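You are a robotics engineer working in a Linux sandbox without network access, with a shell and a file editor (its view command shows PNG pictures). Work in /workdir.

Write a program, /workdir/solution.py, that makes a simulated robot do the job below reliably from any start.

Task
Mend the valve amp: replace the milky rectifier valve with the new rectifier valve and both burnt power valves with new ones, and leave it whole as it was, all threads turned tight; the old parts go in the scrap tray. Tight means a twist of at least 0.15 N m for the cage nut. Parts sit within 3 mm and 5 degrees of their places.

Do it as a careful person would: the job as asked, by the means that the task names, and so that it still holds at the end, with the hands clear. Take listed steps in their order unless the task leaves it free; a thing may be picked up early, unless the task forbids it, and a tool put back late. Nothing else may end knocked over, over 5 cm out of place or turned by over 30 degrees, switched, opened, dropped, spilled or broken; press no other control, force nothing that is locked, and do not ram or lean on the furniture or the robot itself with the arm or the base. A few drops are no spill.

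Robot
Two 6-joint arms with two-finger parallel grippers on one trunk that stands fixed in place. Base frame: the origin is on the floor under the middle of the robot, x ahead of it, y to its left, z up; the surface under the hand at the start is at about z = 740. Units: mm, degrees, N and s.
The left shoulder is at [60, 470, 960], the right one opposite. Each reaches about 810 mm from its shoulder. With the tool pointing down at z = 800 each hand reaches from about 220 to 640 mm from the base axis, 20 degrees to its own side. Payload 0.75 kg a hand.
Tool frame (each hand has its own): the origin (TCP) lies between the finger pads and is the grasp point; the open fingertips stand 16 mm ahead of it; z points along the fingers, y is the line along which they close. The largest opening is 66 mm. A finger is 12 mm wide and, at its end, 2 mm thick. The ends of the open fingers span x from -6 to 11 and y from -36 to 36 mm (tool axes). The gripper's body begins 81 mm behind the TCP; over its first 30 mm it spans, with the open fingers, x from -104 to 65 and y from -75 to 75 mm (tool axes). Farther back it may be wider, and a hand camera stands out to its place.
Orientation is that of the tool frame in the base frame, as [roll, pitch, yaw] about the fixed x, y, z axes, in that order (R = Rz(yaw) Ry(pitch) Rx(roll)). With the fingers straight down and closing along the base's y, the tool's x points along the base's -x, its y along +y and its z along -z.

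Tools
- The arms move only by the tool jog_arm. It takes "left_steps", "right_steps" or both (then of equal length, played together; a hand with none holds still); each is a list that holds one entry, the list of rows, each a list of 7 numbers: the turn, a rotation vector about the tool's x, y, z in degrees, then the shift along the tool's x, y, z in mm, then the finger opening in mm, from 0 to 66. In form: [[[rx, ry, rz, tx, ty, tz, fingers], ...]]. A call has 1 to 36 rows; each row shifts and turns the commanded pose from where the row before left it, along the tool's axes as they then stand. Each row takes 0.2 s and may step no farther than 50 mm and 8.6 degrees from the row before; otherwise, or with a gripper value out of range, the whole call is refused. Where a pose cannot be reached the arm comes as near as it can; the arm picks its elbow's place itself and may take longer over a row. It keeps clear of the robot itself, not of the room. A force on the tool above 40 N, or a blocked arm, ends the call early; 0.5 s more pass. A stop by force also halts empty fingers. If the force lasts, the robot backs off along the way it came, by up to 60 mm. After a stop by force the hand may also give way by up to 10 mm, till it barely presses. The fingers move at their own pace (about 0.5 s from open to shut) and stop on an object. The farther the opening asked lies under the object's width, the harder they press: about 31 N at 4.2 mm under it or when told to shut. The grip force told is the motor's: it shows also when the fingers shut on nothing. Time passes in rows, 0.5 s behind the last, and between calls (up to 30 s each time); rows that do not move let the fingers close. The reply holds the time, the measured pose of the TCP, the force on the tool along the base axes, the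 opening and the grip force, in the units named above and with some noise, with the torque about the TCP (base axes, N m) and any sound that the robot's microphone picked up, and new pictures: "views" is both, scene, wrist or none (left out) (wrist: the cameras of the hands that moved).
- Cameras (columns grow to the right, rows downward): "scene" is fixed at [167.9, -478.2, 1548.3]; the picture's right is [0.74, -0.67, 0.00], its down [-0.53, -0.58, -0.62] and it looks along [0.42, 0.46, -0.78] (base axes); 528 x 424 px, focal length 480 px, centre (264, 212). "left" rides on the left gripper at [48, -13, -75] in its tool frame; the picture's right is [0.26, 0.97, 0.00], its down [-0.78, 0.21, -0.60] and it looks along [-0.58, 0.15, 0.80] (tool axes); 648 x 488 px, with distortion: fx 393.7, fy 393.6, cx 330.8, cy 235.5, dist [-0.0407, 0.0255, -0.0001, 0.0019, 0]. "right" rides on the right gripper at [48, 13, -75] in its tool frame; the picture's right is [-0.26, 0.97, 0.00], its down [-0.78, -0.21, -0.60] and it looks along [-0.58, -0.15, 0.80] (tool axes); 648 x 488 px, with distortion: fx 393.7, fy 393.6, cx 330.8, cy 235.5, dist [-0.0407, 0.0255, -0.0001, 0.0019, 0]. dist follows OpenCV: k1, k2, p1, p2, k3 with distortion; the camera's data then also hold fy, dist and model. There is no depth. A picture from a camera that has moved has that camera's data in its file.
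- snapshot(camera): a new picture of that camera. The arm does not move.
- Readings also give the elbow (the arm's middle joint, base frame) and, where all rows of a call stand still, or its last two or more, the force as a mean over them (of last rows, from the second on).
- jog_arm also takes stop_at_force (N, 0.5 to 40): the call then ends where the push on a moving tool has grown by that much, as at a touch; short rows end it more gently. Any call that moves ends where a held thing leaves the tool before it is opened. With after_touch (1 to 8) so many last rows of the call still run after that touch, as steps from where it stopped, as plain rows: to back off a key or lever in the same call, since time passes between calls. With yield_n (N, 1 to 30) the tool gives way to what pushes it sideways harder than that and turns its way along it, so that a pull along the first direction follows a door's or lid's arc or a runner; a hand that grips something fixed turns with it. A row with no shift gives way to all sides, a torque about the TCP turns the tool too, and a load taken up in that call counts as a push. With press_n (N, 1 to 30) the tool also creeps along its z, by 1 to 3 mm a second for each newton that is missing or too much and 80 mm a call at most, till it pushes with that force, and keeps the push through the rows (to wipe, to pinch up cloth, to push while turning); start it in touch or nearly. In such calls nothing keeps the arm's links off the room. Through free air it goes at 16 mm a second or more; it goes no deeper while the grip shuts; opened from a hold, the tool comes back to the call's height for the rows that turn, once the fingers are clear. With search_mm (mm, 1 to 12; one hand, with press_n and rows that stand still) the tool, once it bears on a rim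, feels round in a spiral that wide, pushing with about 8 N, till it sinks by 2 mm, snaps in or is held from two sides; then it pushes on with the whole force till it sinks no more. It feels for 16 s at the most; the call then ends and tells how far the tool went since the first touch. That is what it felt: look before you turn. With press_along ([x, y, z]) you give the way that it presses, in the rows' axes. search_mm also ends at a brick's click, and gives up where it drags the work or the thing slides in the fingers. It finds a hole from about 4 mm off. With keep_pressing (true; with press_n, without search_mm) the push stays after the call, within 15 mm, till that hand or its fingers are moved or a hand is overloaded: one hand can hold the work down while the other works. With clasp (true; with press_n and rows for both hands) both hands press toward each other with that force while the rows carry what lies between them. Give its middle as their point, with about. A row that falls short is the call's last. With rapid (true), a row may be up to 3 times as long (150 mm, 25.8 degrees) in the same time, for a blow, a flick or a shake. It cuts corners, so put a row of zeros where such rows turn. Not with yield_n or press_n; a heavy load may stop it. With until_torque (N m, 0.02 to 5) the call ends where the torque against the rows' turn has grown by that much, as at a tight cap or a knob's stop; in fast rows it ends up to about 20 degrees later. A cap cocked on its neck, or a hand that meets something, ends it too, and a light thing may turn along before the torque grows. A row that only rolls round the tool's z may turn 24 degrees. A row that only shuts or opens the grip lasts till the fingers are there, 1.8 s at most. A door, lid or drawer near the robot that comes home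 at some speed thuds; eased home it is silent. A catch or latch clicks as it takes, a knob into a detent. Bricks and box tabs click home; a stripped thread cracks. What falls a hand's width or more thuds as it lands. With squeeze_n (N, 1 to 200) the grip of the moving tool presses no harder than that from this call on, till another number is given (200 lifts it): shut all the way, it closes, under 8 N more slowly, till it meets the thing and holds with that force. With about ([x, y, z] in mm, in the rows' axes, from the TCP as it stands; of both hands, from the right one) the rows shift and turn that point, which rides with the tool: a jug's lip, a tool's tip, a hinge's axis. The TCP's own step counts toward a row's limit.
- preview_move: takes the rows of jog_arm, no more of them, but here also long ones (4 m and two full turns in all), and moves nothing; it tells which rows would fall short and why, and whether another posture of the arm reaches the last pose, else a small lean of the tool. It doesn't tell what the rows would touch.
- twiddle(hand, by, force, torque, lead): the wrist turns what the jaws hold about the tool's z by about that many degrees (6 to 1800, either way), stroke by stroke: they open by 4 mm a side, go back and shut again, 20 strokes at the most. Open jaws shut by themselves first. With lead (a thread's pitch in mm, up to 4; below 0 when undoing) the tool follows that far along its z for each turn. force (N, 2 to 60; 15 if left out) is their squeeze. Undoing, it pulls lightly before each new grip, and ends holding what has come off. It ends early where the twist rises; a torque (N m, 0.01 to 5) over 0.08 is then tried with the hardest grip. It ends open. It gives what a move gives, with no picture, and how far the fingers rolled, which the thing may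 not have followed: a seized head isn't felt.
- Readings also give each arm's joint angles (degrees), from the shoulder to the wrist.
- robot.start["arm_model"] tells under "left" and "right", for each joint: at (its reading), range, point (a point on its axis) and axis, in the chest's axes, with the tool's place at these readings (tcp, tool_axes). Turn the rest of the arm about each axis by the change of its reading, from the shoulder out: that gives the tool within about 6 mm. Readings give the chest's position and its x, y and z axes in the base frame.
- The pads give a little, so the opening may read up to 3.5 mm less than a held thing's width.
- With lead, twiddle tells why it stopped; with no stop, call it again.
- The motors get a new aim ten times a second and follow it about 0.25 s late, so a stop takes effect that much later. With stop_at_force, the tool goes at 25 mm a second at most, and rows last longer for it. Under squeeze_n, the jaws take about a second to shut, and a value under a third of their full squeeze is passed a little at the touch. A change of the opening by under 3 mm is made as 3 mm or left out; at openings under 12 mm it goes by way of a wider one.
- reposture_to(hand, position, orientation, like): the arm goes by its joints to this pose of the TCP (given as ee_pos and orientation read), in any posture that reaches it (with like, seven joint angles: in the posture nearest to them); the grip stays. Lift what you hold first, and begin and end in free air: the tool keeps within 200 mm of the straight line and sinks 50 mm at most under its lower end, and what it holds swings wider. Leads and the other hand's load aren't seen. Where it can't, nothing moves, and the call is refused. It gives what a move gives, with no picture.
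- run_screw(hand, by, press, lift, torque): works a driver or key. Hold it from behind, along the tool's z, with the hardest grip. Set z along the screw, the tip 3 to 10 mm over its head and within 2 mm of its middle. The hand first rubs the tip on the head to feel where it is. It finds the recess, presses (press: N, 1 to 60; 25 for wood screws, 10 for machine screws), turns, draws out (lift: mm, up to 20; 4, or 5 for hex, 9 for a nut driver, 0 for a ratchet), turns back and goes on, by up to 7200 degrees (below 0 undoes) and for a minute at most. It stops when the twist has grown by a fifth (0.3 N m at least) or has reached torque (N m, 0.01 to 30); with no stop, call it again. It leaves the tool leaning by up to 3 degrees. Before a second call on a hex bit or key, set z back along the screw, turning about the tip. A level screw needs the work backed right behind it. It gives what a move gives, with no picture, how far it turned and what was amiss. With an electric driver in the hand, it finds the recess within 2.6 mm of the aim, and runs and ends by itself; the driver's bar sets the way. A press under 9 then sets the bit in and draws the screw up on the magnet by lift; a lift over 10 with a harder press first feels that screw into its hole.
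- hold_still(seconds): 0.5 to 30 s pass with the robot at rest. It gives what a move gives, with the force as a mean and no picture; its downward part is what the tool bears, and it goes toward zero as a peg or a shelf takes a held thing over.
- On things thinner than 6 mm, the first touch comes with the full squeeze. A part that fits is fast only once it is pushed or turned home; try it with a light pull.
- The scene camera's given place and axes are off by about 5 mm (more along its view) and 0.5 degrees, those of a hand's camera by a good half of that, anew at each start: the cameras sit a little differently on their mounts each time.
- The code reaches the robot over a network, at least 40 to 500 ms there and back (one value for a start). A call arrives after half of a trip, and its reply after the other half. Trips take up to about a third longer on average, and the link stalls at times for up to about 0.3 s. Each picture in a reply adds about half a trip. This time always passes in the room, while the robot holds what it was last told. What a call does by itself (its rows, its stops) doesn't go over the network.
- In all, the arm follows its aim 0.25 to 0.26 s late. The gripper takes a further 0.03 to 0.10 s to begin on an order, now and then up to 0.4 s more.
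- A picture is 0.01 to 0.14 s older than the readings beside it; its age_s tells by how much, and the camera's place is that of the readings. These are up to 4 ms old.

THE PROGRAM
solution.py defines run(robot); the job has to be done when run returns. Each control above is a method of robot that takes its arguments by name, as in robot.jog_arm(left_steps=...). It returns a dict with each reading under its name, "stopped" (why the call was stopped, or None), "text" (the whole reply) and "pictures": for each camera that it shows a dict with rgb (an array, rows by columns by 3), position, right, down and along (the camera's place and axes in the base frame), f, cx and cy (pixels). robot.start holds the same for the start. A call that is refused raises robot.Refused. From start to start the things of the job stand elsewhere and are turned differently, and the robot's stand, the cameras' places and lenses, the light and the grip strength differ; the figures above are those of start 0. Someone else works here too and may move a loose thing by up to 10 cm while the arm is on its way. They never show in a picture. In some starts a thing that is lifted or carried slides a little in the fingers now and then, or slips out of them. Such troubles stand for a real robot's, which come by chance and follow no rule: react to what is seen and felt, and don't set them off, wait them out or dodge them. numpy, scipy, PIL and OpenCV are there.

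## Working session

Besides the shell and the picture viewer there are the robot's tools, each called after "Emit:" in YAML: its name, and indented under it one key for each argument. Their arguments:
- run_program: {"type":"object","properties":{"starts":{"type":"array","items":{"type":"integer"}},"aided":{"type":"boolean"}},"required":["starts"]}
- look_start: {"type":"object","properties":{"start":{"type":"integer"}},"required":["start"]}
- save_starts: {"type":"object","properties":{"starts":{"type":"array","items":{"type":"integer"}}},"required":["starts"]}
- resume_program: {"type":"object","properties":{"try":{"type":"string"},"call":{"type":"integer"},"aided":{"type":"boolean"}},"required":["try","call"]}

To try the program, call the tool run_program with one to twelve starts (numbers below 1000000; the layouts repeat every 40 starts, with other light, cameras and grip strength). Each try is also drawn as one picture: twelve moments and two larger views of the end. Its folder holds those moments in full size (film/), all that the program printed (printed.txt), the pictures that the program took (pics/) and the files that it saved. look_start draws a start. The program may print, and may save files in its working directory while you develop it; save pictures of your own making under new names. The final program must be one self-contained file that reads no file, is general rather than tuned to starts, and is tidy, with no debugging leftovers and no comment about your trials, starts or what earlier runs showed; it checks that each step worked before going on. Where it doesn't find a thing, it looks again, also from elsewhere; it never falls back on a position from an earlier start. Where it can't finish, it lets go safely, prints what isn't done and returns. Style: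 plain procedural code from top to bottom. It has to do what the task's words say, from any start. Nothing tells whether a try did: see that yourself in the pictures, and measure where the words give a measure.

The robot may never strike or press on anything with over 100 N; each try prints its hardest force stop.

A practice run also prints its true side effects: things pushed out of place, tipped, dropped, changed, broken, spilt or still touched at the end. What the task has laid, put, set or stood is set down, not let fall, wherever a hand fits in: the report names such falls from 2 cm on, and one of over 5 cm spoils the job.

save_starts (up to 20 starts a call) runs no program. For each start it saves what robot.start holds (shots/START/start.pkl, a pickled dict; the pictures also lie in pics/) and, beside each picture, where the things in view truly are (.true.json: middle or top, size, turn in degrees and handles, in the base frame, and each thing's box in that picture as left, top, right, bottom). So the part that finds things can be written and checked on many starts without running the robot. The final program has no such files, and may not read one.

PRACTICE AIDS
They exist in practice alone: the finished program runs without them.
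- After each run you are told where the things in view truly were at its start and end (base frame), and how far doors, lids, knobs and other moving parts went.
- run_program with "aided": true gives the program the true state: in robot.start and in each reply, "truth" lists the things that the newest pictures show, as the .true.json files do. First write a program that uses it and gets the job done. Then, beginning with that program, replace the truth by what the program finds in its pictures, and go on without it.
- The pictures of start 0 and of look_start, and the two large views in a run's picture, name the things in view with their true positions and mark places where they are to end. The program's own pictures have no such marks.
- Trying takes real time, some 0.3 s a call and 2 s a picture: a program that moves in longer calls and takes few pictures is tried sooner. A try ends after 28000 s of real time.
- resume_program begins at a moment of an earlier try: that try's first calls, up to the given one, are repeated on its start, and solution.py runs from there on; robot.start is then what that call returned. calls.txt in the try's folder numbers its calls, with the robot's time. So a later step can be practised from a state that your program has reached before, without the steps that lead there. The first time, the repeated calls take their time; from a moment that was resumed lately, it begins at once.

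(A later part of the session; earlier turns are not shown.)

```bash
cd /workdir; awk -F'[][ ]' '$2>=355 && $2<=520' runs/045_start117/trace.txt | cut -c1-200
```

```text
[355 840s] travel<approach r 18  [ 369.5 -127.9  832.8] F [-0.5  1.5  0.1] Tz 0.01 gap 65.9  
[356 840s] LOOK sight ok amp 0.95/165 r[ 0.1  0.2 -0.2 -0.1 -0.1 -0.1] nut 0.93/103 d[ 0.1  0.1  0.   0.   0.  -0.3] 1.4s
[357 843s] move<approach r 7  [ 370.1 -122.7  797.5] F [-2.1 -0.4 -0.7] Tz 0.0 gap 65.9  
[358 843s] LOOK sight ok amp 0.95/129 r[ 0.2  0.4 -0.4  0.  -0.1 -0. ] nut 0.90/128 d[-0.  0.  0.  0.  0. -0.] 2.5s
[359 845s] set_grip<approach r 4  [ 369.8 -121.2  797.6] F [ 2.5  2.8 -0.6] Tz 0.04 gap 40.1  
[360 848s] move<approach r 9  [ 368.4 -111.   763.2] F [-0.9  0.  -0.1] Tz -0.02 gap 40.1  
[361 850s] set_grip<lift r 4  [ 368.3 -110.   763.5] F [-0.   0.8 -0.1] Tz 0.02 gap 22.6  
[362 852s] push<pull r 7  [ 370.8 -106.6  769.9] F [ 0.1 -0.  -2.7] Tz 0.05 gap 22.6  
[363 854s] push<pull r 7  [ 371.9 -106.3  776.5] F [ 3.   2.9 -3.1] Tz -0.02 gap 22.6  
[364 856s] push<pull r 7  [ 370.9 -107.1  782.2] F [ 1.5  1.7 -3.2] Tz -0.05 gap 22.6  
[365 857s] move<lift r 8  [ 371.3 -106.1  802.6] F [-0.3  0.5 -3. ] Tz 0.0 gap 0.0 stopped in row 7 (right hand): the held thing left the tool; the commanded pose is now the measured one {'stopped in 
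[365 857s] Trouble: the right arm was stopped: stopped in row 7 (right hand): the held thing left the tool; the commanded pose is now the measured one.
[365 857s] checkpoint t365
[366 857s] RECOVER
[366 857s]   truth valve cage [501.0, -49.0, 854.0] -90.0 0
[366 857s]   truth new rectifier valve [501.0, 7.0, 841.0] -90.0 0
[366 857s]   truth new power valve [500.0, -49.0, 837.0] -91.0 0
[366 857s]   truth new power valve [500.0, -106.0, 837.0] -91.0 0
[366 857s]   truth cage nut [354.0, -118.0, 751.0] 138.0 90
[366 857s]   truth milky rectifier valve [545.0, 284.0, 760.0] -77.0 93
[366 857s]   truth burnt power valve [540.0, 248.0, 759.0] -82.0 92
[366 857s]   truth burnt power valve [544.0, 190.0, 759.0] 87.0 92
[366 857s]   truth scrap tray [537.0, 229.0, 744.0] -90.0 None
[366 857s]   truth valve amplifier [539.0, -50.0, 800.0] -90.0 0
[366 857s]   truth valve holder [534.0, -264.0, 748.0] -78.0 0
[366 857s]   truth scrap tray [537.0, 229.0, 755.0] -90.0 0
[367 858s] hold_still r 0 {'seconds': 0.5} [ 371.1 -105.6  802.9] F [0.7 0.8 0.2] Tz 0.04 gap 0.0  
[368 860s] hold_still r 0 {'seconds': 0.5} [ 371.1 -105.7  802.9] F [0.4 0.5 0.3] Tz 0.04 gap 0.0  
[369 861s] set_grip<let_go r 4  [ 372.4 -105.5  803. ] F [ 1.9  1.9 -0.6] Tz 0.06 gap 16.0  
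[370 864s] move<release r 11  [ 373.3 -119.1  873.2] F [-0.5 -0.7 -1.3] Tz -0.03 gap 16.0  
[371 866s] set_grip<release r 4  [ 374.5 -119.1  873.6] F [-1.4 -1.3 -0.8] Tz -0.06 gap 65.9  
[372 870s] travel<peer r 19  [ 254.3 -187.3 1024.5] F [ 0.2 -0.1 -0.5] Tz 0.02 gap 65.9  
[373 870s] LOOK survey_view ok amp 0.91/180 r[ 0.1 -0.1 -0.1  0.1 -0.1 -0.1] 2.2s
[373 870s] HUNT nut [ 359.5 -114.7  752.3] 72/90 0.53/43 1 views 9s
[374 878s] travel<peer r 15  [ 330.1 -158.3  823. ] F [-0.3 -1.  -0.4] Tz 0.03 gap 65.9  
[375 878s] LOOK survey_view ok amp 0.95/135 r[-0.4  0.5 -0.2  0.1 -0.2 -0.1] 1.2s
[375 878s] HUNT nut [ 362.6 -110.5  750.1] 49/91 0.86/132 2 views 7s
[376 878s] LOOK confirm ok amp 0.94/135 r[-0.6 -0.2 -0.7  0.1 -0.1  0. ] nut 0.91/95 d[-0.6  0.2 -0.4 -0.2  0.2 -0.2] 4.0s
[376 878s] SETTLE nut [ 362.6 -110.   749.6] 49/91 -> [ 362.6 -110.   752. ] 49/90 
[376 878s]   truth cage nut [354.0, -118.0, 751.0] 138.0 90
[376 878s] APPROACH right nut grip -0/90 [ 362.6 -110.   752. ] 49/90
[377 887s] travel<approach r 13  [ 357.  -121.3  829.5] F [-1.9 -2.3 -0.7] Tz 0.03 gap 65.9  
[378 887s] LOOK sight ok amp 0.91/240 r[ 0.1 -0.  -0.4  0.  -0.   0. ] nut 0.95/98 d[-1.4 -0.3  0.8  0.5 -0.4 -0.1] 1.4s
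[379 890s] move<approach r 7  [ 357.8 -120.5  794.7] F [ 1.5  0.4 -0.1] Tz 0.0 gap 65.9  
[380 890s] LOOK sight ok amp 0.89/192 r[-0.2  0.2 -0.   0.  -0.2 -0.1] nut 0.89/125 d[-0.5 -0.  -0.4 -0.3 -0.   0.2] 1.5s
[381 892s] set_grip<approach r 4  [ 358.6 -120.9  794.9] F [-1.5 -2.6 -0.5] Tz -0.03 gap 34.0  
[382 894s] move<approach r 9  [ 355.8 -119.4  759.8] F [-0.8  0.  -0.1] Tz 0.04 gap 34.0  
[383 896s] set_grip<lift r 4  [ 356.  -119.1  760. ] F [ 0.7  1.  -0.1] Tz 0.0 gap 21.3  
[384 898s] push<pull r 7  [ 359.4 -116.5  764.8] F [-0.3 -1.  -3. ] Tz -0.02 gap 21.3  
[385 900s] push<pull r 7  [ 358.3 -116.2  769.3] F [ 3.6  4.1 -3.1] Tz -0.01 gap 21.3  
[386 902s] push<pull r 7  [ 358.  -117.1  773.5] F [ 1.5  1.9 -3. ] Tz -0.03 gap 21.3  
[387 904s] push<pull r 7  [ 358.4 -116.6  779.2] F [ 0.4  0.9 -3. ] Tz -0.01 gap 21.3  
[388 906s] move<lift r 8  [ 359.4 -115.9  798.1] F [ 2.7  3.2 -0.8] Tz 0.0 gap 21.3  
[389 906s] LOOK put_down ok amp 0.93/121 r[ 0.1  0.1  0.   0.1 -0.  -0. ] nut 0.88/146 d[ 0.4 -0.1 -0.7 -0.1 -0.3  0. ] 1.2s
[390 913s] travel<put_down r 16  [ 370.  -113.5  801.3] F [ 0.7  0.6 -0.9] Tz 0.04 gap 21.3  
[391 913s] LOOK put_down ok amp 1.00/58 r[ 0.   0.6 -0.6  0.   0.   0. ] nut 0.89/143 d[-0.1 -0.  -0.   0.  -0.   0. ] 1.1s
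[392 915s] move<put_down r 7  [ 372.  -111.2  775.4] F [-0.5  1.1 -0.5] Tz 0.01 gap 21.3  
[393 917s] lower<put_down r 6  [ 369.5 -111.8  761.2] F [0.7 0.7 1. ] Tz 0.0 gap 21.3  
[394 918s] lower<put_down r 4  [ 371.  -111.2  759.9] F [-3.4 -4.   4.2] Tz 0.03 gap 21.3  
[395 920s] lower<put_down r 4  [ 371.4 -110.8  759.8] F [-0.7 -1.1 10.2] Tz 0.01 gap 21.3  
[396 921s] set_grip<let_go r 4  [ 371.  -110.5  759.7] F [ 0.8  1.  -0.9] Tz -0.01 gap 37.2  
[397 924s] move<release r 11  [ 370.  -110.5  828. ] F [-1.  -0.8 -1.2] Tz -0.02 gap 37.2  
[398 926s] set_grip<release r 4  [ 369.9 -110.2  828.1] F [ 1.   1.2 -0.6] Tz 0.04 gap 65.9  
[398 926s] SETTLE nut [ 378.6 -100.8  750.5] 91/91 -> [ 378.6 -100.8  752. ] 91/90 
[398 926s]   truth cage nut [370.0, -109.0, 751.0] 180.0 90
[399 926s] LOOK sight ok amp 0.96/172 r[ 0.3  0.4 -0.2 -0.  -0.1  0. ] nut 0.89/98 d[-1.2  0.7  0.4 -0.2 -0.5  0. ] 1.2s
[399 926s] SETTLE nut [ 377.8 -101.2  750.8] 91/90 -> [ 377.8 -101.2  752. ] 91/90 
[399 926s]   truth cage nut [370.0, -109.0, 751.0] 180.0 90
[399 926s] APPROACH right nut grip -0/48 [ 377.8 -101.2  752. ] -89/90
[400 934s] travel<approach r 36  [ 359.3 -153.   860.6] F [ 3.7  2.2 -2.2] Tz 0.07 gap 65.9  
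[401 938s] travel<approach r 12  [ 369.3 -167.5  812.4] F [ 1.   0.  -0.5] Tz 0.07 gap 65.9  
[402 938s] LOOK sight ok amp 1.00/18 r[-0.7 -0.1  0.1  0.1  0.1 -0. ] nut 0.93/101 d[ 1.5  0.1 -0.3 -0.1  0.8 -0.2] 1.3s
[403 940s] move<approach r 7  [ 368.2 -144.5  781. ] F [ 0.  -0.5 -1.6] Tz -0.01 gap 65.9  
[404 940s] LOOK sight ok amp 1.00/13 r[-0.4  0.8 -0.5 -0.   0.  -0. ] nut 0.91/124 d[ 0.3 -0.   0.1 -0.2 -0.4 -0.1] 1.0s
[405 942s] set_grip<approach r 4  [ 368.4 -144.3  781.2] F [-0.2 -0.2 -0.5] Tz -0.01 gap 34.0  
[406 945s] move<approach r 9  [ 369.3 -121.3  755.3] F [ 0.5  1.  -0.6] Tz 0.05 gap 34.0  
[407 946s] set_grip<lift r 4  [ 369.3 -121.2  755.4] F [-0.5 -0.5  0.1] Tz 0.02 gap 21.5  
[408 948s] push<pull r 7  [ 372.2 -118.1  761.6] F [-0.5 -0.6 -3. ] Tz 0.0 gap 21.5  
[409 950s] push<pull r 7  [ 372.5 -118.3  767.5] F [ 3.1  2.4 -3.8] Tz -0.06 gap 21.5  
[410 952s] push<pull r 7  [ 372.7 -118.1  774. ] F [ 2.7  2.5 -4. ] Tz -0.1 gap 21.5  
[411 954s] move<lift r 8  [ 373.  -118.1  794.2] F [ 1.6  0.4 -1.7] Tz 0.01 gap 21.5  
[412 954s] LOOK put_down ok amp 0.99/50 r[-0.5  0.6  0.  -0.1 -0.  -0.1] nut 0.91/131 d[-0.3 -0.1 -0.3  0.  -0.5 -0. ] 1.2s
[413 963s] travel<put_down r 36  [ 368.5 -113.6  828.8] F [-0.2  0.9  2. ] Tz -0.02 gap 0.0 stopped in row 28 (right hand): the held thing left the tool; the commanded pose is now the measured one {'s
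[413 963s] Trouble: the right arm was stopped: stopped in row 28 (right hand): the held thing left the tool; the commanded pose is now the measured one.
[413 963s] checkpoint t413
[414 963s] RECOVER
[414 963s]   truth valve cage [501.0, -49.0, 854.0] -90.0 0
[414 963s]   truth new rectifier valve [501.0, 7.0, 841.0] -90.0 0
[414 963s]   truth new power valve [500.0, -49.0, 837.0] -91.0 0
[414 963s]   truth new power valve [500.0, -106.0, 837.0] -91.0 0
[414 963s]   truth cage nut [309.0, -8.0, 752.0] -72.0 90
[414 963s]   truth milky rectifier valve [545.0, 284.0, 760.0] -77.0 93
[414 963s]   truth burnt power valve [540.0, 248.0, 759.0] -82.0 92
[414 963s]   truth burnt power valve [544.0, 190.0, 759.0] 87.0 92
[414 963s]   truth scrap tray [537.0, 229.0, 744.0] -90.0 None
[414 963s]   truth valve amplifier [539.0, -50.0, 800.0] -90.0 0
[414 963s]   truth valve holder [534.0, -264.0, 748.0] -78.0 0
[414 963s]   truth scrap tray [537.0, 229.0, 755.0] -90.0 0
[415 964s] hold_still r 0 {'seconds': 0.5} [ 368.5 -113.4  828.9] F [0.1 0.3 0.1] Tz 0.05 gap 0.0  
[416 966s] hold_still r 0 {'seconds': 0.5} [ 368.4 -113.4  828.8] F [0.5 0.  0.2] Tz 0.05 gap 0.0  
[417 967s] set_grip<let_go r 4  [ 367.7 -114.3  828.1] F [-0.8 -0.7 -0.5] Tz 0.03 gap 16.0  
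[418 970s] move<release r 11  [ 366.  -148.5  881.5] F [-1.5 -0.9 -0.7] Tz -0.02 gap 16.0  
[419 972s] set_grip<release r 4  [ 366.4 -148.3  881.9] F [-1.7 -0.4 -0.7] Tz -0.05 gap 65.9  
[420 976s] travel<peer r 21  [ 248.1 -189.  1023.7] F [ 0.4 -0.2  0.1] Tz 0.01 gap 65.9  
[421 976s] LOOK survey_view ok amp 0.92/178 r[ 0.9  0.9 -0.6 -0.   0.1  0. ] 1.3s
[421 976s] HUNT nut [314.4   1.4 751.6] -89/89 0.81/43 1 views 3s
[422 984s] travel<peer r 18  [299.  -44.8 821.2] F [ 1.2  1.2 -0.5] Tz 0.04 gap 65.9  
[423 984s] LOOK survey_view FAILED amp 0.37/12 r[ 0.4  0.7 -0.3  0.  -0.1  0. ] 1.1s
[423 984s] HUNT nut [315.1   0.9 749.2] -86/94 0.56/134 2 views 5s
[424 984s] LOOK confirm FAILED amp 0.39/14 r[ 0.3 -0.3 -0.1 -0.  -0.   0.1] nut 0.49/97 d[-0.  0.  0.  0. -0.  0.] 4.5s
[425 996s] travel<peer r 24  [ 225.4  -71.  1021.9] F [0.4 2.2 0.3] Tz 0.0 gap 65.9  
[426 996s] LOOK survey_view ok amp 0.89/199 r[-0.  -0.5 -0.1  0.1 -0.1 -0. ] 1.3s
[426 996s] HUNT nut [313.9  -0.3 753.3] -90/89 0.68/81 2 views 5s
[427 1006s] travel<peer r 24  [299.2 -48.4 826. ] F [0.9 0.8 0.4] Tz -0.01 gap 65.9  
[428 1006s] LOOK survey_view ok amp 0.79/19 r[-0.8  0.6 -0.1  0.  -0.  -0. ] 1.1s
[428 1006s] HUNT nut [313.7  -0.8 750.4] 22/89 0.75/137 2 views 5s
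[429 1006s] LOOK confirm ok amp 0.82/19 r[-0.1 -0.2 -0.2  0.  -0.1 -0. ] nut 0.82/89 d[1.1 1.  0.7 2.5 0.  0.3] 3.6s
[429 1006s] SETTLE nut [314.1   0.1 749.3] 19/89 -> [314.1   0.1 752. ] 19/90 
[429 1006s]   truth cage nut [309.0, -7.0, 751.0] -73.0 90
[429 1006s] APPROACH right nut grip -0/115 [314.1   0.1 752. ] 19/90
[430 1018s] travel<approach r 25  [282.9 -19.4 825.2] F [0.  1.8 0.2] Tz -0.01 gap 65.9  
[431 1018s] LOOK sight ok amp 0.93/213 r[ 0.3 -0.6 -0.  -0.1 -0.1 -0.1] nut 1.00/110 d[ 2.3 -1.   0.5  0.3 -1.  -0.5] 1.4s
[432 1021s] move<approach r 7  [294.6 -15.7 792.7] F [ 0.1  1.7 -0.2] Tz -0.03 gap 65.9  
[433 1021s] LOOK sight ok amp 0.91/222 r[-1.  -0.3 -0.1  0.  -0.1 -0. ] nut 0.92/141 d[-0.3  0.1  0.3  0.2  0.7 -0. ] 1.3s
[434 1023s] set_grip<approach r 4  [295.  -16.2 793. ] F [-0.2 -0.6 -0.6] Tz 0.03 gap 34.0  
[435 1026s] move<approach r 9  [309.8 -10.2 758.8] F [-0.8 -2.1 -0.2] Tz 0.07 gap 34.0  
[436 1027s] set_grip<lift r 4  [309.9  -9.7 759. ] F [ 0.5  1.1 -0.3] Tz -0.07 gap 21.3  
[437 1029s] push<pull r 7  [311.5  -6.6 764.9] F [ 0.1 -0.1 -2.9] Tz -0.05 gap 21.3  
[438 1031s] push<pull r 7  [312.2  -6.  771.7] F [ 1.4  3.9 -3.2] Tz 0.04 gap 21.3  
[439 1033s] push<pull r 7  [312.2  -6.1 777.1] F [ 1.3  3.6 -3.2] Tz 0.06 gap 21.3  
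[440 1036s] move<lift r 8  [312.8  -7.1 795.1] F [ 1.2  1.4 -0.8] Tz -0.03 gap 21.3  
[441 1036s] LOOK put_down ok amp 0.98/104 r[-0.5 -0.2 -0.2 -0.  -0.  -0. ] nut 0.89/165 d[-0.2 -0.1 -0.7  0.  -0.3 -0. ] 1.2s
[442 1044s] travel<put_down r 27  [ 371.4 -108.   803.9] F [-3.8 -5.9 -0.5] Tz 0.05 gap 21.3  
[443 1044s] LOOK put_down ok amp 0.96/26 r[-0.9  0.2  0.   0.1  0.1  0. ] nut 0.88/164 d[-0.2  0.  -0.1  0.1  0.5  0. ] 1.1s
[444 1047s] move<put_down r 7  [ 371.6 -111.3  773.8] F [-1.9 -4.1 -0.5] Tz 0.06 gap 21.3  
[445 1048s] lower<put_down r 6  [ 372.2 -110.7  761.9] F [-3.9 -5.3  1.1] Tz -0.02 gap 21.3  
[446 1050s] lower<put_down r 4  [ 373.6 -109.2  760.2] F [0.  1.6 4.3] Tz -0.05 gap 21.3  
[447 1051s] lower<put_down r 4  [ 373.7 -109.2  760.2] F [-2.4 -1.8  7.2] Tz -0.02 gap 21.3  
[448 1053s] set_grip<let_go r 4  [ 374.1 -108.7  759.8] F [ 2.3  3.1 -0.3] Tz -0.03 gap 37.2  
[449 1056s] move<release r 11  [375.2 -90.5 823.3] F [2.7 3.4 0.5] Tz 0.01 gap 37.2  
[450 1057s] set_grip<release r 4  [375.2 -90.4 823.2] F [ 2.7  3.8 -0.4] Tz 0.0 gap 65.9  
[450 1057s] SETTLE nut [ 379.  -100.1  750.4] -89/91 -> [ 379.  -100.1  752. ] -89/90 
[450 1057s]   truth cage nut [372.0, -108.0, 751.0] 180.0 90
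[451 1057s] LOOK sight ok amp 1.00/32 r[-0.7  0.5 -0.5  0.1  0.1 -0.1] nut 0.90/116 d[1.6 0.5 0.  0.2 0.4 0.2] 1.1s
[451 1057s] SETTLE nut [ 379.4 -100.1  750.4] -89/90 -> [ 379.4 -100.1  752. ] -89/90 
[451 1057s]   truth cage nut [372.0, -108.0, 751.0] 180.0 90
[451 1057s] APPROACH right nut grip -0/48 [ 379.4 -100.1  752. ] -89/90
[452 1064s] travel<approach r 26  [ 369.9 -168.5  810. ] F [-0.2  0.6 -0.9] Tz -0.01 gap 65.9  
[453 1064s] LOOK sight ok amp 1.00/19 r[-1.2  0.4 -0.3  0.  -0.   0. ] nut 0.92/98 d[ 1.5 -0.3 -0.7 -0.2  0.6  0. ] 1.1s
[454 1067s] move<approach r 7  [ 371.8 -142.1  782.6] F [ 0.6 -0.8  0.6] Tz 0.08 gap 65.9  
[455 1067s] LOOK sight ok amp 1.00/18 r[-0.5  0.7 -0.5 -0.  -0.  -0.1] nut 0.90/123 d[ 0.3  0.   0.2 -0.3 -0.3 -0.1] 1.0s
[456 1069s] set_grip<approach r 4  [ 371.9 -142.   782.9] F [ 0.1 -0.1 -0.8] Tz -0.03 gap 34.0  
[457 1071s] move<approach r 9  [ 369.5 -119.8  754.3] F [-1.4 -0.2  0.2] Tz 0.0 gap 34.0  
[458 1073s] set_grip<lift r 4  [ 369.7 -119.7  754.5] F [-0.5 -0.7 -0. ] Tz -0.04 gap 21.5  
[459 1075s] push<pull r 7  [ 373.6 -116.5  761.3] F [-0.7 -0.7 -3.2] Tz -0.07 gap 21.5  
[460 1077s] push<pull r 7  [ 372.7 -116.8  768.6] F [ 3.2  2.5 -3.9] Tz -0.07 gap 21.5  
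[461 1079s] move<lift r 8  [ 372.8 -117.2  788. ] F [-0.5 -0.7 -1.5] Tz 0.01 gap 21.5  
[462 1079s] LOOK put_down ok amp 0.98/44 r[-0.4  0.7 -0.3 -0.1 -0.  -0.1] nut 0.92/138 d[-0.2 -0.1 -0.6  0.  -0.4 -0. ] 1.0s
[463 1090s] travel<put_down r 36  [ 367.5 -111.2  815. ] F [ 0.7 -0.2  0.8] Tz 0.09 gap 21.5  
[464 1091s] travel<put_down r 6  [ 369.3 -110.4  801. ] F [1.1 0.8 0.2] Tz 0.04 gap 21.5  
[465 1091s] LOOK put_down ok amp 0.86/116 r[-0.2  0.  -0.  -0.  -0.1 -0.1] nut 0.78/137 d[-0.  -0.  -0.  -0.1  0.1  0. ] 1.1s
[466 1094s] move<put_down r 7  [ 367.9 -109.4  774.6] F [ 0.4  0.2 -1.1] Tz 0.02 gap 21.5  
[467 1096s] lower<put_down r 6  [ 367.  -109.4  760.4] F [-3.3 -1.8  2. ] Tz -0.04 gap 21.5  
[468 1097s] lower<put_down r 4  [ 367.5 -109.1  760.4] F [-1.4 -1.8  7.2] Tz -0.05 gap 21.5  
[469 1099s] lower<put_down r 4  [ 369.1 -107.7  760.4] F [-5.8 -5.1 10.7] Tz -0.02 gap 21.5  
[470 1100s] set_grip<let_go r 4  [ 368.5 -107.8  760.2] F [-0.8 -0.3 -0.2] Tz -0.05 gap 37.4  
[471 1103s] move<release r 11  [ 368.1 -140.4  817.1] F [-0.5  0.4  0. ] Tz 0.01 gap 37.4  
[472 1105s] set_grip<release r 4  [ 368.3 -140.3  817.3] F [-0.2  0.1 -0.1] Tz 0.05 gap 65.9  
[472 1105s] SETTLE nut [379.  -94.1 748. ] 91/1 -> [379.  -94.1 749. ] 91/0 
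[472 1105s]   truth cage nut [370.0, -103.0, 749.0] 22.0 0
[473 1105s] LOOK sight ok amp 0.91/157 r[-0.2  0.9 -0.6  0.  -0.1 -0.1] nut 0.92/78 d[-1.6  1.   0.   0.   0.   0.1] 1.2s
[473 1105s] SETTLE nut [378.1 -95.7 749. ] 91/0 -> [378.1 -95.7 749. ] 91/0 
[473 1105s]   truth cage nut [370.0, -103.0, 749.0] 22.0 0
[473 1105s] APPROACH right nut grip 90/15 [378.1 -95.7 749. ] 46/0
[474 1110s] travel<approach r 20  [ 383.6 -121.2  827.7] F [-1.5 -1.   0. ] Tz -0.03 gap 65.9  
[475 1110s] LOOK sight ok amp 0.83/92 r[-0.4  1.3 -1.  -0.  -0.   0.1] nut 0.94/102 d[0.2 0.5 0.  0.  0.  0.2] 1.3s
[476 1113s] move<approach r 7  [ 375.7 -114.2  793.6] F [ 1.1  1.7 -0.1] Tz 0.01 gap 65.9  
[477 1113s] LOOK sight ok amp 0.45/25 r[-0.2  1.2 -0.3  0.1  0.1 -0. ] nut 0.89/131 d[-0.1  0.3  0.   0.   0.   0.1] 1.0s
[478 1115s] set_grip<approach r 4  [ 375.  -113.5  793.2] F [ 2.6  3.1 -0.4] Tz 0.07 gap 40.1  
[479 1117s] move<approach r 9  [ 372.2 -107.2  762.1] F [-1.1 -1.9 -0.1] Tz -0.07 gap 40.1  
[480 1119s] move<approach r 6  [ 371.3 -106.1  761.7] F [1.8 0.4 0.7] Tz 0.02 gap 40.1  
[481 1121s] set_grip<lift r 4  [ 371.  -106.2  762. ] F [-1.3 -1.  -0.1] Tz -0.02 gap 21.5  
[482 1123s] push<pull r 7  [ 373.1 -103.9  765.8] F [-0.5 -0.3 -2.9] Tz -0.03 gap 21.5  
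[483 1125s] push<pull r 7  [ 372.3 -104.2  769.5] F [ 0.2  0.4 -3. ] Tz -0.04 gap 21.5  
[484 1127s] push<pull r 7  [ 373.4 -103.1  773.6] F [ 2.8  2.4 -2.9] Tz -0.04 gap 21.5  
[485 1129s] push<pull r 7  [ 373.4 -103.   778.4] F [ 3.9  3.6 -3. ] Tz -0.05 gap 21.5  
[486 1131s] move<lift r 8  [ 373.  -103.   797.4] F [ 0.6  1.2 -0.7] Tz 0.02 gap 21.5  
[487 1138s] travel<put_nut_on r 22  [ 499.  -175.7  858.8] F [-0.1 -0.1 -0.1] Tz 0.03 gap 21.5  
[488 1140s] move<mate r 7  [ 498.1 -175.6  843.9] F [-2.3 -1.1 -1.5] Tz 0.01 gap 21.5  
[489 1140s] LOOK mate ok amp 0.61/105 r[ 0.4  0.1  1.3  0.   0.1 -0. ] nut 0.93/142 d[0.1 0.5 0.1 1.4 0.  0. ] 1.4s
[490 1142s] move<mate r 6  [ 498.9 -176.1  838.7] F [ 0.7  1.6 -0.2] Tz 0.03 gap 21.5  
[491 1142s] LOOK mate ok amp 0.59/104 r[-0.   0.5 -0.4  0.  -0.1 -0.1] nut 0.93/141 d[ 0.  -0.  -0.  -0.1 -0.   0. ] 1.6s
[492 1145s] push<mate r 8  [ 498.8 -175.6  827.2] F [1.3 1.  1.6] Tz 0.02 gap 21.5  
[493 1147s] push<put_nut_on r 7  [ 499.4 -175.6  824.6] F [ 0.5 -0.3  9.2] Tz 0.09 gap 21.5  
[494 1148s] set_grip<let_go r 4  [ 498.7 -175.5  825. ] F [-3.4 -2.3 -0.9] Tz -0.03 gap 37.4  
[495 1151s] move<release r 11  [ 498.  -185.5  893.4] F [-2.7 -1.4 -0.3] Tz -0.02 gap 37.4  
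[496 1153s] set_grip<release r 4  [ 498.4 -185.3  893.7] F [ 0.3  0.2 -0.1] Tz 0.03 gap 65.9  
[497 1153s] LOOK check_home ok amp 0.76/257 r[ 0.7  0.4 -0.5  0.1 -0.3 -0.1] nut 0.79/107 d[-0.2  0.2 -0.8  0.   0.   0. ] 1.6s
[497 1153s] HOME nut [-0.2  0.2 -0.8  0.   0.   0. ]
[497 1153s] checkpoint s11
[497 1153s] APPROACH right nut grip 90/15 [ 508.9 -161.7  811.2] 1/0
[498 1156s] travel<approach r 9  [ 499.1 -192.6  891. ] F [ 1.4  0.9 -1.7] Tz -0.01 gap 65.9  
[499 1156s] LOOK sight ok amp 0.79/278 r[-0.1  0.5 -0.6  0.1 -0.1 -0. ] nut 0.87/103 d[-0.   0.1  0.  -0.   0.   0. ] 1.7s
[500 1159s] move<approach r 7  [ 499.9 -184.3  860.3] F [-2.4 -1.  -1.3] Tz -0.04 gap 65.9  
[501 1159s] LOOK sight ok amp 0.65/233 r[-0.   0.7 -0.6  0.1  0.1 -0. ] nut 0.87/129 d[-0.   0.2  0.1 -0.   0.   0. ] 1.6s
[502 1162s] set_grip<approach r 4  [ 499.7 -183.7  860.5] F [ 2.3  1.6 -0. ] Tz 0.07 gap 40.1  
[503 1164s] move<approach r 9  [ 498.4 -175.1  826. ] F [-0.5  0.3  0.3] Tz -0.02 gap 40.1  
[504 1166s] move<twirl r 6  [ 498.  -175.2  826. ] F [-3.6 -1.9 -0.3] Tz -0.05 gap 40.1  
[505 1168s] twirl r 6  [ 498.  -175.3  826. ] F [-0.9 -0.1  0.5] Tz 0.05 gap 23.6  
[506 1176s] twirl r 25 {'until_torque': 0.2} [ 500.5 -176.4  826.4] F [0.9 0.3 0.4] Tz 0.03 gap 32.9  
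[507 1178s] twirl r 5  [ 499.2 -177.9  826. ] F [-3.2 -2.  -0.1] Tz -0.04 gap 22.4  
[508 1186s] twirl r 25 {'until_torque': 0.2} [ 499.7 -176.5  826.4] F [-0.5 -0.8  0.5] Tz 0.01 gap 32.9  
[509 1188s] twirl r 5  [ 499.3 -177.6  826.3] F [-3.  -2.3  2.5] Tz -0.05 gap 22.4  
[510 1196s] twirl r 25 {'until_torque': 0.2} [ 500.1 -177.5  825.9] F [ 0.2 -0.3  0.6] Tz 0.03 gap 32.9  
[511 1198s] twirl r 4  [ 500.1 -177.1  826.1] F [-2.  -1.  -0.7] Tz -0.01 gap 32.9  
[511 1198s] TWIRL (1, 3, 0.2) False z 4.2
[512 1198s] LOOK tighten_nut ok amp 0.61/100 r[-0.1  0.5 -0.9 -0.1 -0.1 -0.1] nut 0.91/178 d[0.  0.  0.8 0.  0.  0. ] 1.3s
[512 1198s]   truth cage nut [500.0, -174.0, 811.0] -95.0 0
[513 1200s] move<twirl r 6  [ 500.6 -175.9  825.7] F [ 1.9  1.3 -0.4] Tz 0.0 gap 32.9  
[514 1202s] move<twirl r 6  [ 499.2 -176.6  824.7] F [-2.1 -1.2 -0.9] Tz 0.03 gap 32.9  
[515 1204s] twirl r 6  [ 499.1 -176.7  824.4] F [-1.3 -1.1  1.3] Tz -0.01 gap 23.4  
[516 1212s] twirl r 25 {'until_torque': 0.2} [ 499.8 -177.   824.1] F [ 0.1 -0.3 -0.3] Tz 0.04 gap 33.1  
[517 1215s] twirl r 5  [ 498.9 -176.6  824.2] F [-0.9 -1.   1.2] Tz 0.01 gap 23.6  
[518 1223s] twirl r 25 {'until_torque': 0.2} [ 499.9 -177.   824.7] F [-0.  -0.6  0.3] Tz 0.03 gap 32.9  
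[519 1225s] twirl r 5  [ 499.5 -178.   824.6] F [-2.1 -2.1  2.4] Tz -0.03 gap 22.4  
[520 1233s] twirl r 25 {'until_torque': 0.2} [ 499.6 -176.3  825.4] F [-0.1 -0.3  0.3] Tz 0.04 gap 32.9  
```

View /workdir/runs/045_start117/film.png

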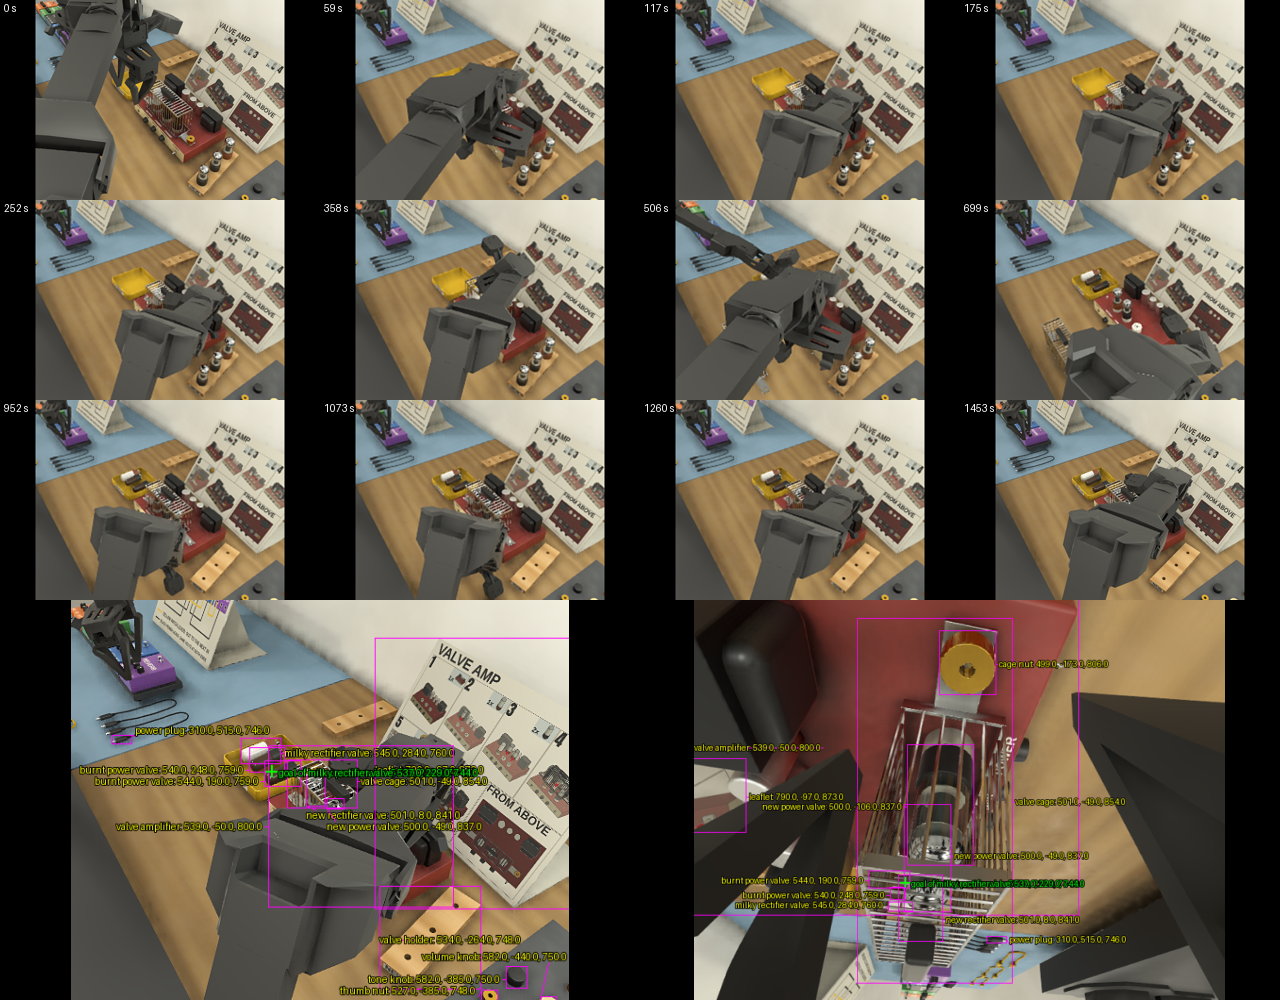

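```bash
cd /workdir && awk -F'[][ ]' '$2>=322 && $2<=395' runs/045_start110/trace.txt | grep -v "truth \(new\|milky\|burnt\|scrap\|valve h\)" | cut -c1-190
```

```text
[322 785s] travel<put_cage_on l 17  [ 345.3   63.  1017.9] F [-1.1  3.  -1.7] Tz 0.01 gap 65.8  
[324 785s] LOOK put_cage_on ok amp 0.88/217 r[ 0.5 -1.9  0.9  0.1 -0.   0. ] l[ 0.6  0.9  0.1 -0.  -0.1  0. ] cage 0.74/302 d[-0.6  0.2  0.8  0.1  0.4 -0. ] 3.0s
[325 788s] move<put_cage_on r 6  [ 502.5  -53.3 1004.6] F [ 2.7  1.3 -2.2] Tz -0.03 gap 13.6  
[326 790s] move<put_cage_on r 6  [ 501.   -52.4 1005.9] F [ 6.8  3.3 -0.1] Tz 0.03 gap 13.6  
[327 792s] move<put_cage_on r 6  [ 500.6  -52.2 1008.4] F [-3.  -1.  -4.8] Tz -0.05 gap 13.6  
[329 792s] LOOK put_cage_on ok amp 0.89/213 r[ 0.3 -0.6  0.8  0.   0.1 -0.1] l[-0.8 -0.6 -1.2  0.1 -0.2  0. ] cage 0.75/294 d[-0.2 -0.   0.  -0.   0.1  0. ] 3.5s
[330 796s] move<put_cage_on r 10  [499.1 -50.6 972.2] F [-3.1 -2.7 -3.4] Tz -0.06 gap 13.6  
[331 798s] move<put_cage_on r 6  [499.2 -50.2 969.6] F [-1.2 -1.  -3. ] Tz -0.05 gap 13.6  
[332 800s] move<mate r 9  [498.5 -49.5 938.9] F [-4.7 -3.  -2.9] Tz -0.08 gap 13.6  
[334 800s] LOOK mate ok amp 0.91/243 r[-0.5  0.1  0.4  0.3  0.2 -0.1] l[-1.  -0.3 -0.3  0.  -0.   0. ] cage 0.78/279 d[ 0.6  0.3 -0.1  0.  -0.4 -0.1] 2.5s
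[335 803s] move<mate r 7  [498.  -49.6 926.6] F [-5.2 -2.7 -3.5] Tz -0.03 gap 13.6  
[336 805s] move<mate r 6  [500.1 -51.3 923.8] F [-2.4 -0.5 -2.9] Tz 0.0 gap 13.6  
[337 807s] move<mate r 6  [499.9 -51.2 924. ] F [-0.8  1.1 -2.3] Tz -0.03 gap 13.6  
[339 807s] LOOK mate ok amp 0.88/242 r[-0.3 -0.2  0.5  0.1  0.1 -0.1] l[-0.2 -0.3 -0.2 -0.  -0.   0. ] cage 0.78/277 d[-0.   0.1  0.   0.   0.  -0. ] 2.8s
[340 810s] push<mate r 8  [499.9 -50.8 921.4] F [2.2 1.1 6. ] Tz 0.1 gap 13.6  
[341 812s] push<mate r 8  [499.  -49.2 919.7] F [2.9 3.1 4.8] Tz 0.1 gap 13.6  
[342 818s] push<mate r 27  [497.1 -46.2 916.1] F [-0.9  2.8 -0.4] Tz -0.03 gap 13.6  
[343 820s] lower<put_cage_on r 6  [498.9 -45.5 914.9] F [ 3.1  2.9 10.6] Tz 0.23 gap 13.6  
[344 822s] set_grip<let_go r 4  [500.2 -43.9 918.8] F [-4.  -2.7 -1.3] Tz -0.03 gap 29.4  
[345 825s] move<release r 11  [499.7 -74.3 978.5] F [2.3 0.8 0.6] Tz 0.06 gap 29.4  
[346 826s] set_grip<release r 4  [499.6 -74.  979. ] F [ 0.7  0.9 -0.6] Tz -0.08 gap 66.1  
[348 826s] LOOK check_home ok amp 0.87/266 r[-0.4 -1.1  0.5 -0.   0.1 -0. ] l[ 0.1 -0.4 -0.1 -0.1 -0.1  0. ] cage 0.72/244 d[ 1.3 -0.2  6.  -3.1  0.3  0.3] 2.7s
[348 826s] Trouble: the cage isn't down in its place.
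[348 826s] checkpoint t348
[349 826s] RECOVER
[349 826s]   truth valve cage [502.0, -47.0, 862.0] -90.0 4
[349 826s]   truth cage nut [373.0, -110.0, 749.0] 102.0 0
[349 826s]   truth valve amplifier [540.0, -50.0, 800.0] -90.0 0
[350 829s] hold_still r 0 {'seconds': 0.5} [499.5 -73.8 979.6] F [ 0.7  0.7 -0.5] Tz -0.01 gap 66.1  
[351 830s] hold_still r 0 {'seconds': 0.5} [499.5 -73.9 979.8] F [ 0.7  0.6 -0.4] Tz -0.03 gap 66.1  
[352 834s] travel<park l 17  [ 319.   309.3 1025.9] F [ 1.4 -0.3 -0.4] Tz 0.01 gap 65.8  
[353 839s] travel<peer r 21  [ 381.7 -117.6 1024.1] F [0.6 1.4 0.2] Tz 0.01 gap 66.1  
[354 839s] LOOK survey_view ok amp 0.83/362 r[-0.7 -0.7  1.6  0.3 -0.2  0. ] 2.2s
[354 839s] HUNT cage [505.1 -59.8 859.8] 1/2 0.75/186 1 views 11s
[355 852s] travel<peer r 16  [ 377.6 -245.4 1097.8] F [-0.7 -0.2  0. ] Tz -0.01 gap 66.1  
[356 852s] LOOK survey_view ok amp 0.85/305 r[ 0.6 -0.3  0.2 -0.1  0.   0.1] 2.3s
[356 852s] HUNT cage [503.7 -57.7 862.5] 0/3 0.90/321 2 views 17s
[357 852s] LOOK confirm ok amp 0.96/247 r[ 0.4  0.1 -0.1 -0.   0.   0. ] cage 0.91/128 d[-0.3 -1.3  1.4  0.3 -0.1  0.1] 5.8s
[357 852s] SETTLE cage [503.3 -59.2 864. ] 0/3 -> [503.3 -59.2 864. ] 0/3 seated
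[357 852s]   truth valve cage [502.0, -47.0, 862.0] -90.0 4
[357 852s] APPROACH right cage grip 90/40 [503.3 -59.2 864. ] 0/3
[358 867s] travel<approach r 17  [497.1 -89.3 972. ] F [-2.8 -2.5  0.6] Tz -0.02 gap 66.1  
[359 867s] LOOK sight ok amp 0.57/123 r[ 1.  -0.9  0.2 -0.   0.  -0.1] cage 0.77/135 d[ 0.3 -0.9 -1.7 -1.   0.6 -0.2] 2.0s
[360 870s] move<approach r 7  [500.  -64.5 946.6] F [0.8 0.7 1.4] Tz 0.06 gap 66.1  
[361 870s] LOOK sight ok amp 0.75/92 r[-0.5 -0.6  0.4  0.1  0.1  0.1] cage 0.74/163 d[ 0.1  0.  -0.1 -0.1 -0.  -0. ] 1.3s
[362 872s] set_grip<approach r 4  [500.7 -64.  948.1] F [-4.5 -3.1 -1.1] Tz -0.08 gap 31.1  
[363 875s] move<approach r 9  [501.5 -43.8 915.8] F [-3.5 -2.8 -1.3] Tz -0.03 gap 31.1  
[364 876s] set_grip<lift r 4  [501.9 -43.8 916.2] F [-5.6 -3.9  0.2] Tz -0.03 gap 13.6  
[365 878s] push<pull r 7  [503.  -42.7 920.5] F [ 2.2  1.1 -3.2] Tz 0.23 gap 13.6  
[366 880s] push<pull r 7  [503.  -42.5 921. ] F [ 1.6  0.4 -3.6] Tz 0.12 gap 13.6  
[367 882s] push<pull r 7  [502.9 -42.4 923.1] F [-1.3 -1.4 -4.9] Tz 0.01 gap 13.6  
[368 884s] push<pull r 7  [502.8 -41.3 930.4] F [ 3.4  2.3 -3.5] Tz 0.05 gap 13.6  
[369 886s] move<lift r 8  [503.  -42.4 940.7] F [ 0.6 -0.4 -1.8] Tz 0.04 gap 13.6  
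[370 889s] travel<put_cage_on r 11  [ 501.3  -50.7 1014.9] F [ 1.1  0.7 -2.4] Tz 0.0 gap 13.6  
[371 893s] travel<put_cage_on l 17  [ 342.6   61.5 1019.6] F [ 1.3 -0.9 -0.7] Tz -0.02 gap 65.8  
[373 893s] LOOK put_cage_on ok amp 0.89/217 r[-1.5 -1.4 -0.4  0.1  0.  -0.1] l[ 0.5  0.4 -0.1  0.1 -0.1 -0. ] cage 0.67/298 d[-1.3 -0.1 -0.5 -0.2  0.5  0.6] 2.6s
[374 896s] move<put_cage_on r 6  [ 500.5  -50.  1010.2] F [ 0.8  0.8 -2.6] Tz -0.01 gap 13.6  
[376 896s] LOOK put_cage_on ok amp 0.92/214 r[-0.  -0.7  0.4 -0.  -0.  -0.1] l[ 0.3  0.  -0.   0.  -0.   0. ] cage 0.70/300 d[-0.3  0.1 -0.  -0.   0.2  0.1] 2.7s
[377 900s] move<put_cage_on r 10  [501.1 -49.  972.6] F [ 1.6  0.9 -3.2] Tz 0.02 gap 13.6  
[378 902s] move<put_cage_on r 6  [498.8 -49.7 967.5] F [-2.7 -1.2 -3.4] Tz -0.11 gap 13.6  
[379 905s] move<mate r 9  [498.8 -51.1 937.2] F [ 0.4 -0.2 -1.9] Tz 0.01 gap 13.6  
[381 905s] LOOK mate ok amp 0.92/245 r[ 0.4 -0.5  0.9 -0.1  0.2  0.1] l[ 0.1 -0.1 -0.  -0.  -0.1  0. ] cage 0.70/285 d[ 0.7  0.4  0.   0.2 -0.4 -0.1] 2.4s
[382 908s] move<mate r 6  [498.5 -50.1 925.9] F [-0.6  0.4 -1.7] Tz 0.05 gap 13.6  
[384 908s] LOOK mate ok amp 0.88/243 r[-0.2 -0.3  0.5  0.   0.1  0.1] l[-0.2 -0.   0.2 -0.  -0.  -0. ] cage 0.71/281 d[ 0.4 -0.1 -0.1 -0.1 -0.3 -0. ] 2.4s
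[385 911s] push<mate r 8  [497.2 -50.7 915.4] F [1.7 1.5 0.2] Tz 0.0 gap 13.6  
[386 913s] lower<put_cage_on r 5  [498.3 -49.7 910.2] F [ 1.   1.  -0.3] Tz 0.08 gap 13.6  
[387 914s] lower<put_cage_on r 5  [498.1 -49.5 907.8] F [ 0.2 -0.6  2.2] Tz 0.09 gap 13.6  
[388 916s] lower<put_cage_on r 5  [498.2 -49.5 907.7] F [-1.6 -2.2  3.9] Tz 0.1 gap 13.6  
[389 918s] set_grip<let_go r 4  [498.1 -49.3 907.8] F [ 1.3  0.9 -0.7] Tz -0.03 gap 29.4  
[390 920s] move<release r 11  [496.7 -78.6 968.9] F [5.8 2.9 0.2] Tz 0.1 gap 29.4  
[391 922s] set_grip<release r 4  [496.3 -78.8 969.1] F [-1.4 -0.9 -1.6] Tz -0.08 gap 66.1  
[393 922s] LOOK check_home ok amp 0.85/305 r[-0.6 -0.1  1.5  0.3 -0.  -0. ] l[-0.1 -0.1 -0.8  0.  -0.1  0. ] cage 0.82/255 d[ 1.   0.5 -0.1 -0.2 -0.4  0. ] 4.8s
[393 922s] HOME cage [ 1.   0.5 -0.1 -0.2 -0.4  0. ]
[393 922s] checkpoint s10
[393 922s] APPROACH right nut grip 90/15 [ 375.7 -121.6  749. ] -1/0
[394 928s] travel<park l 17  [ 314.7  311.8 1023.9] F [ 0.2  0.9 -0.5] Tz 0.0 gap 65.8  
[395 932s] travel<approach r 17  [ 375.9 -130.1  829.3] F [0.1 0.3 0.1] Tz -0.01 gap 66.1  
```

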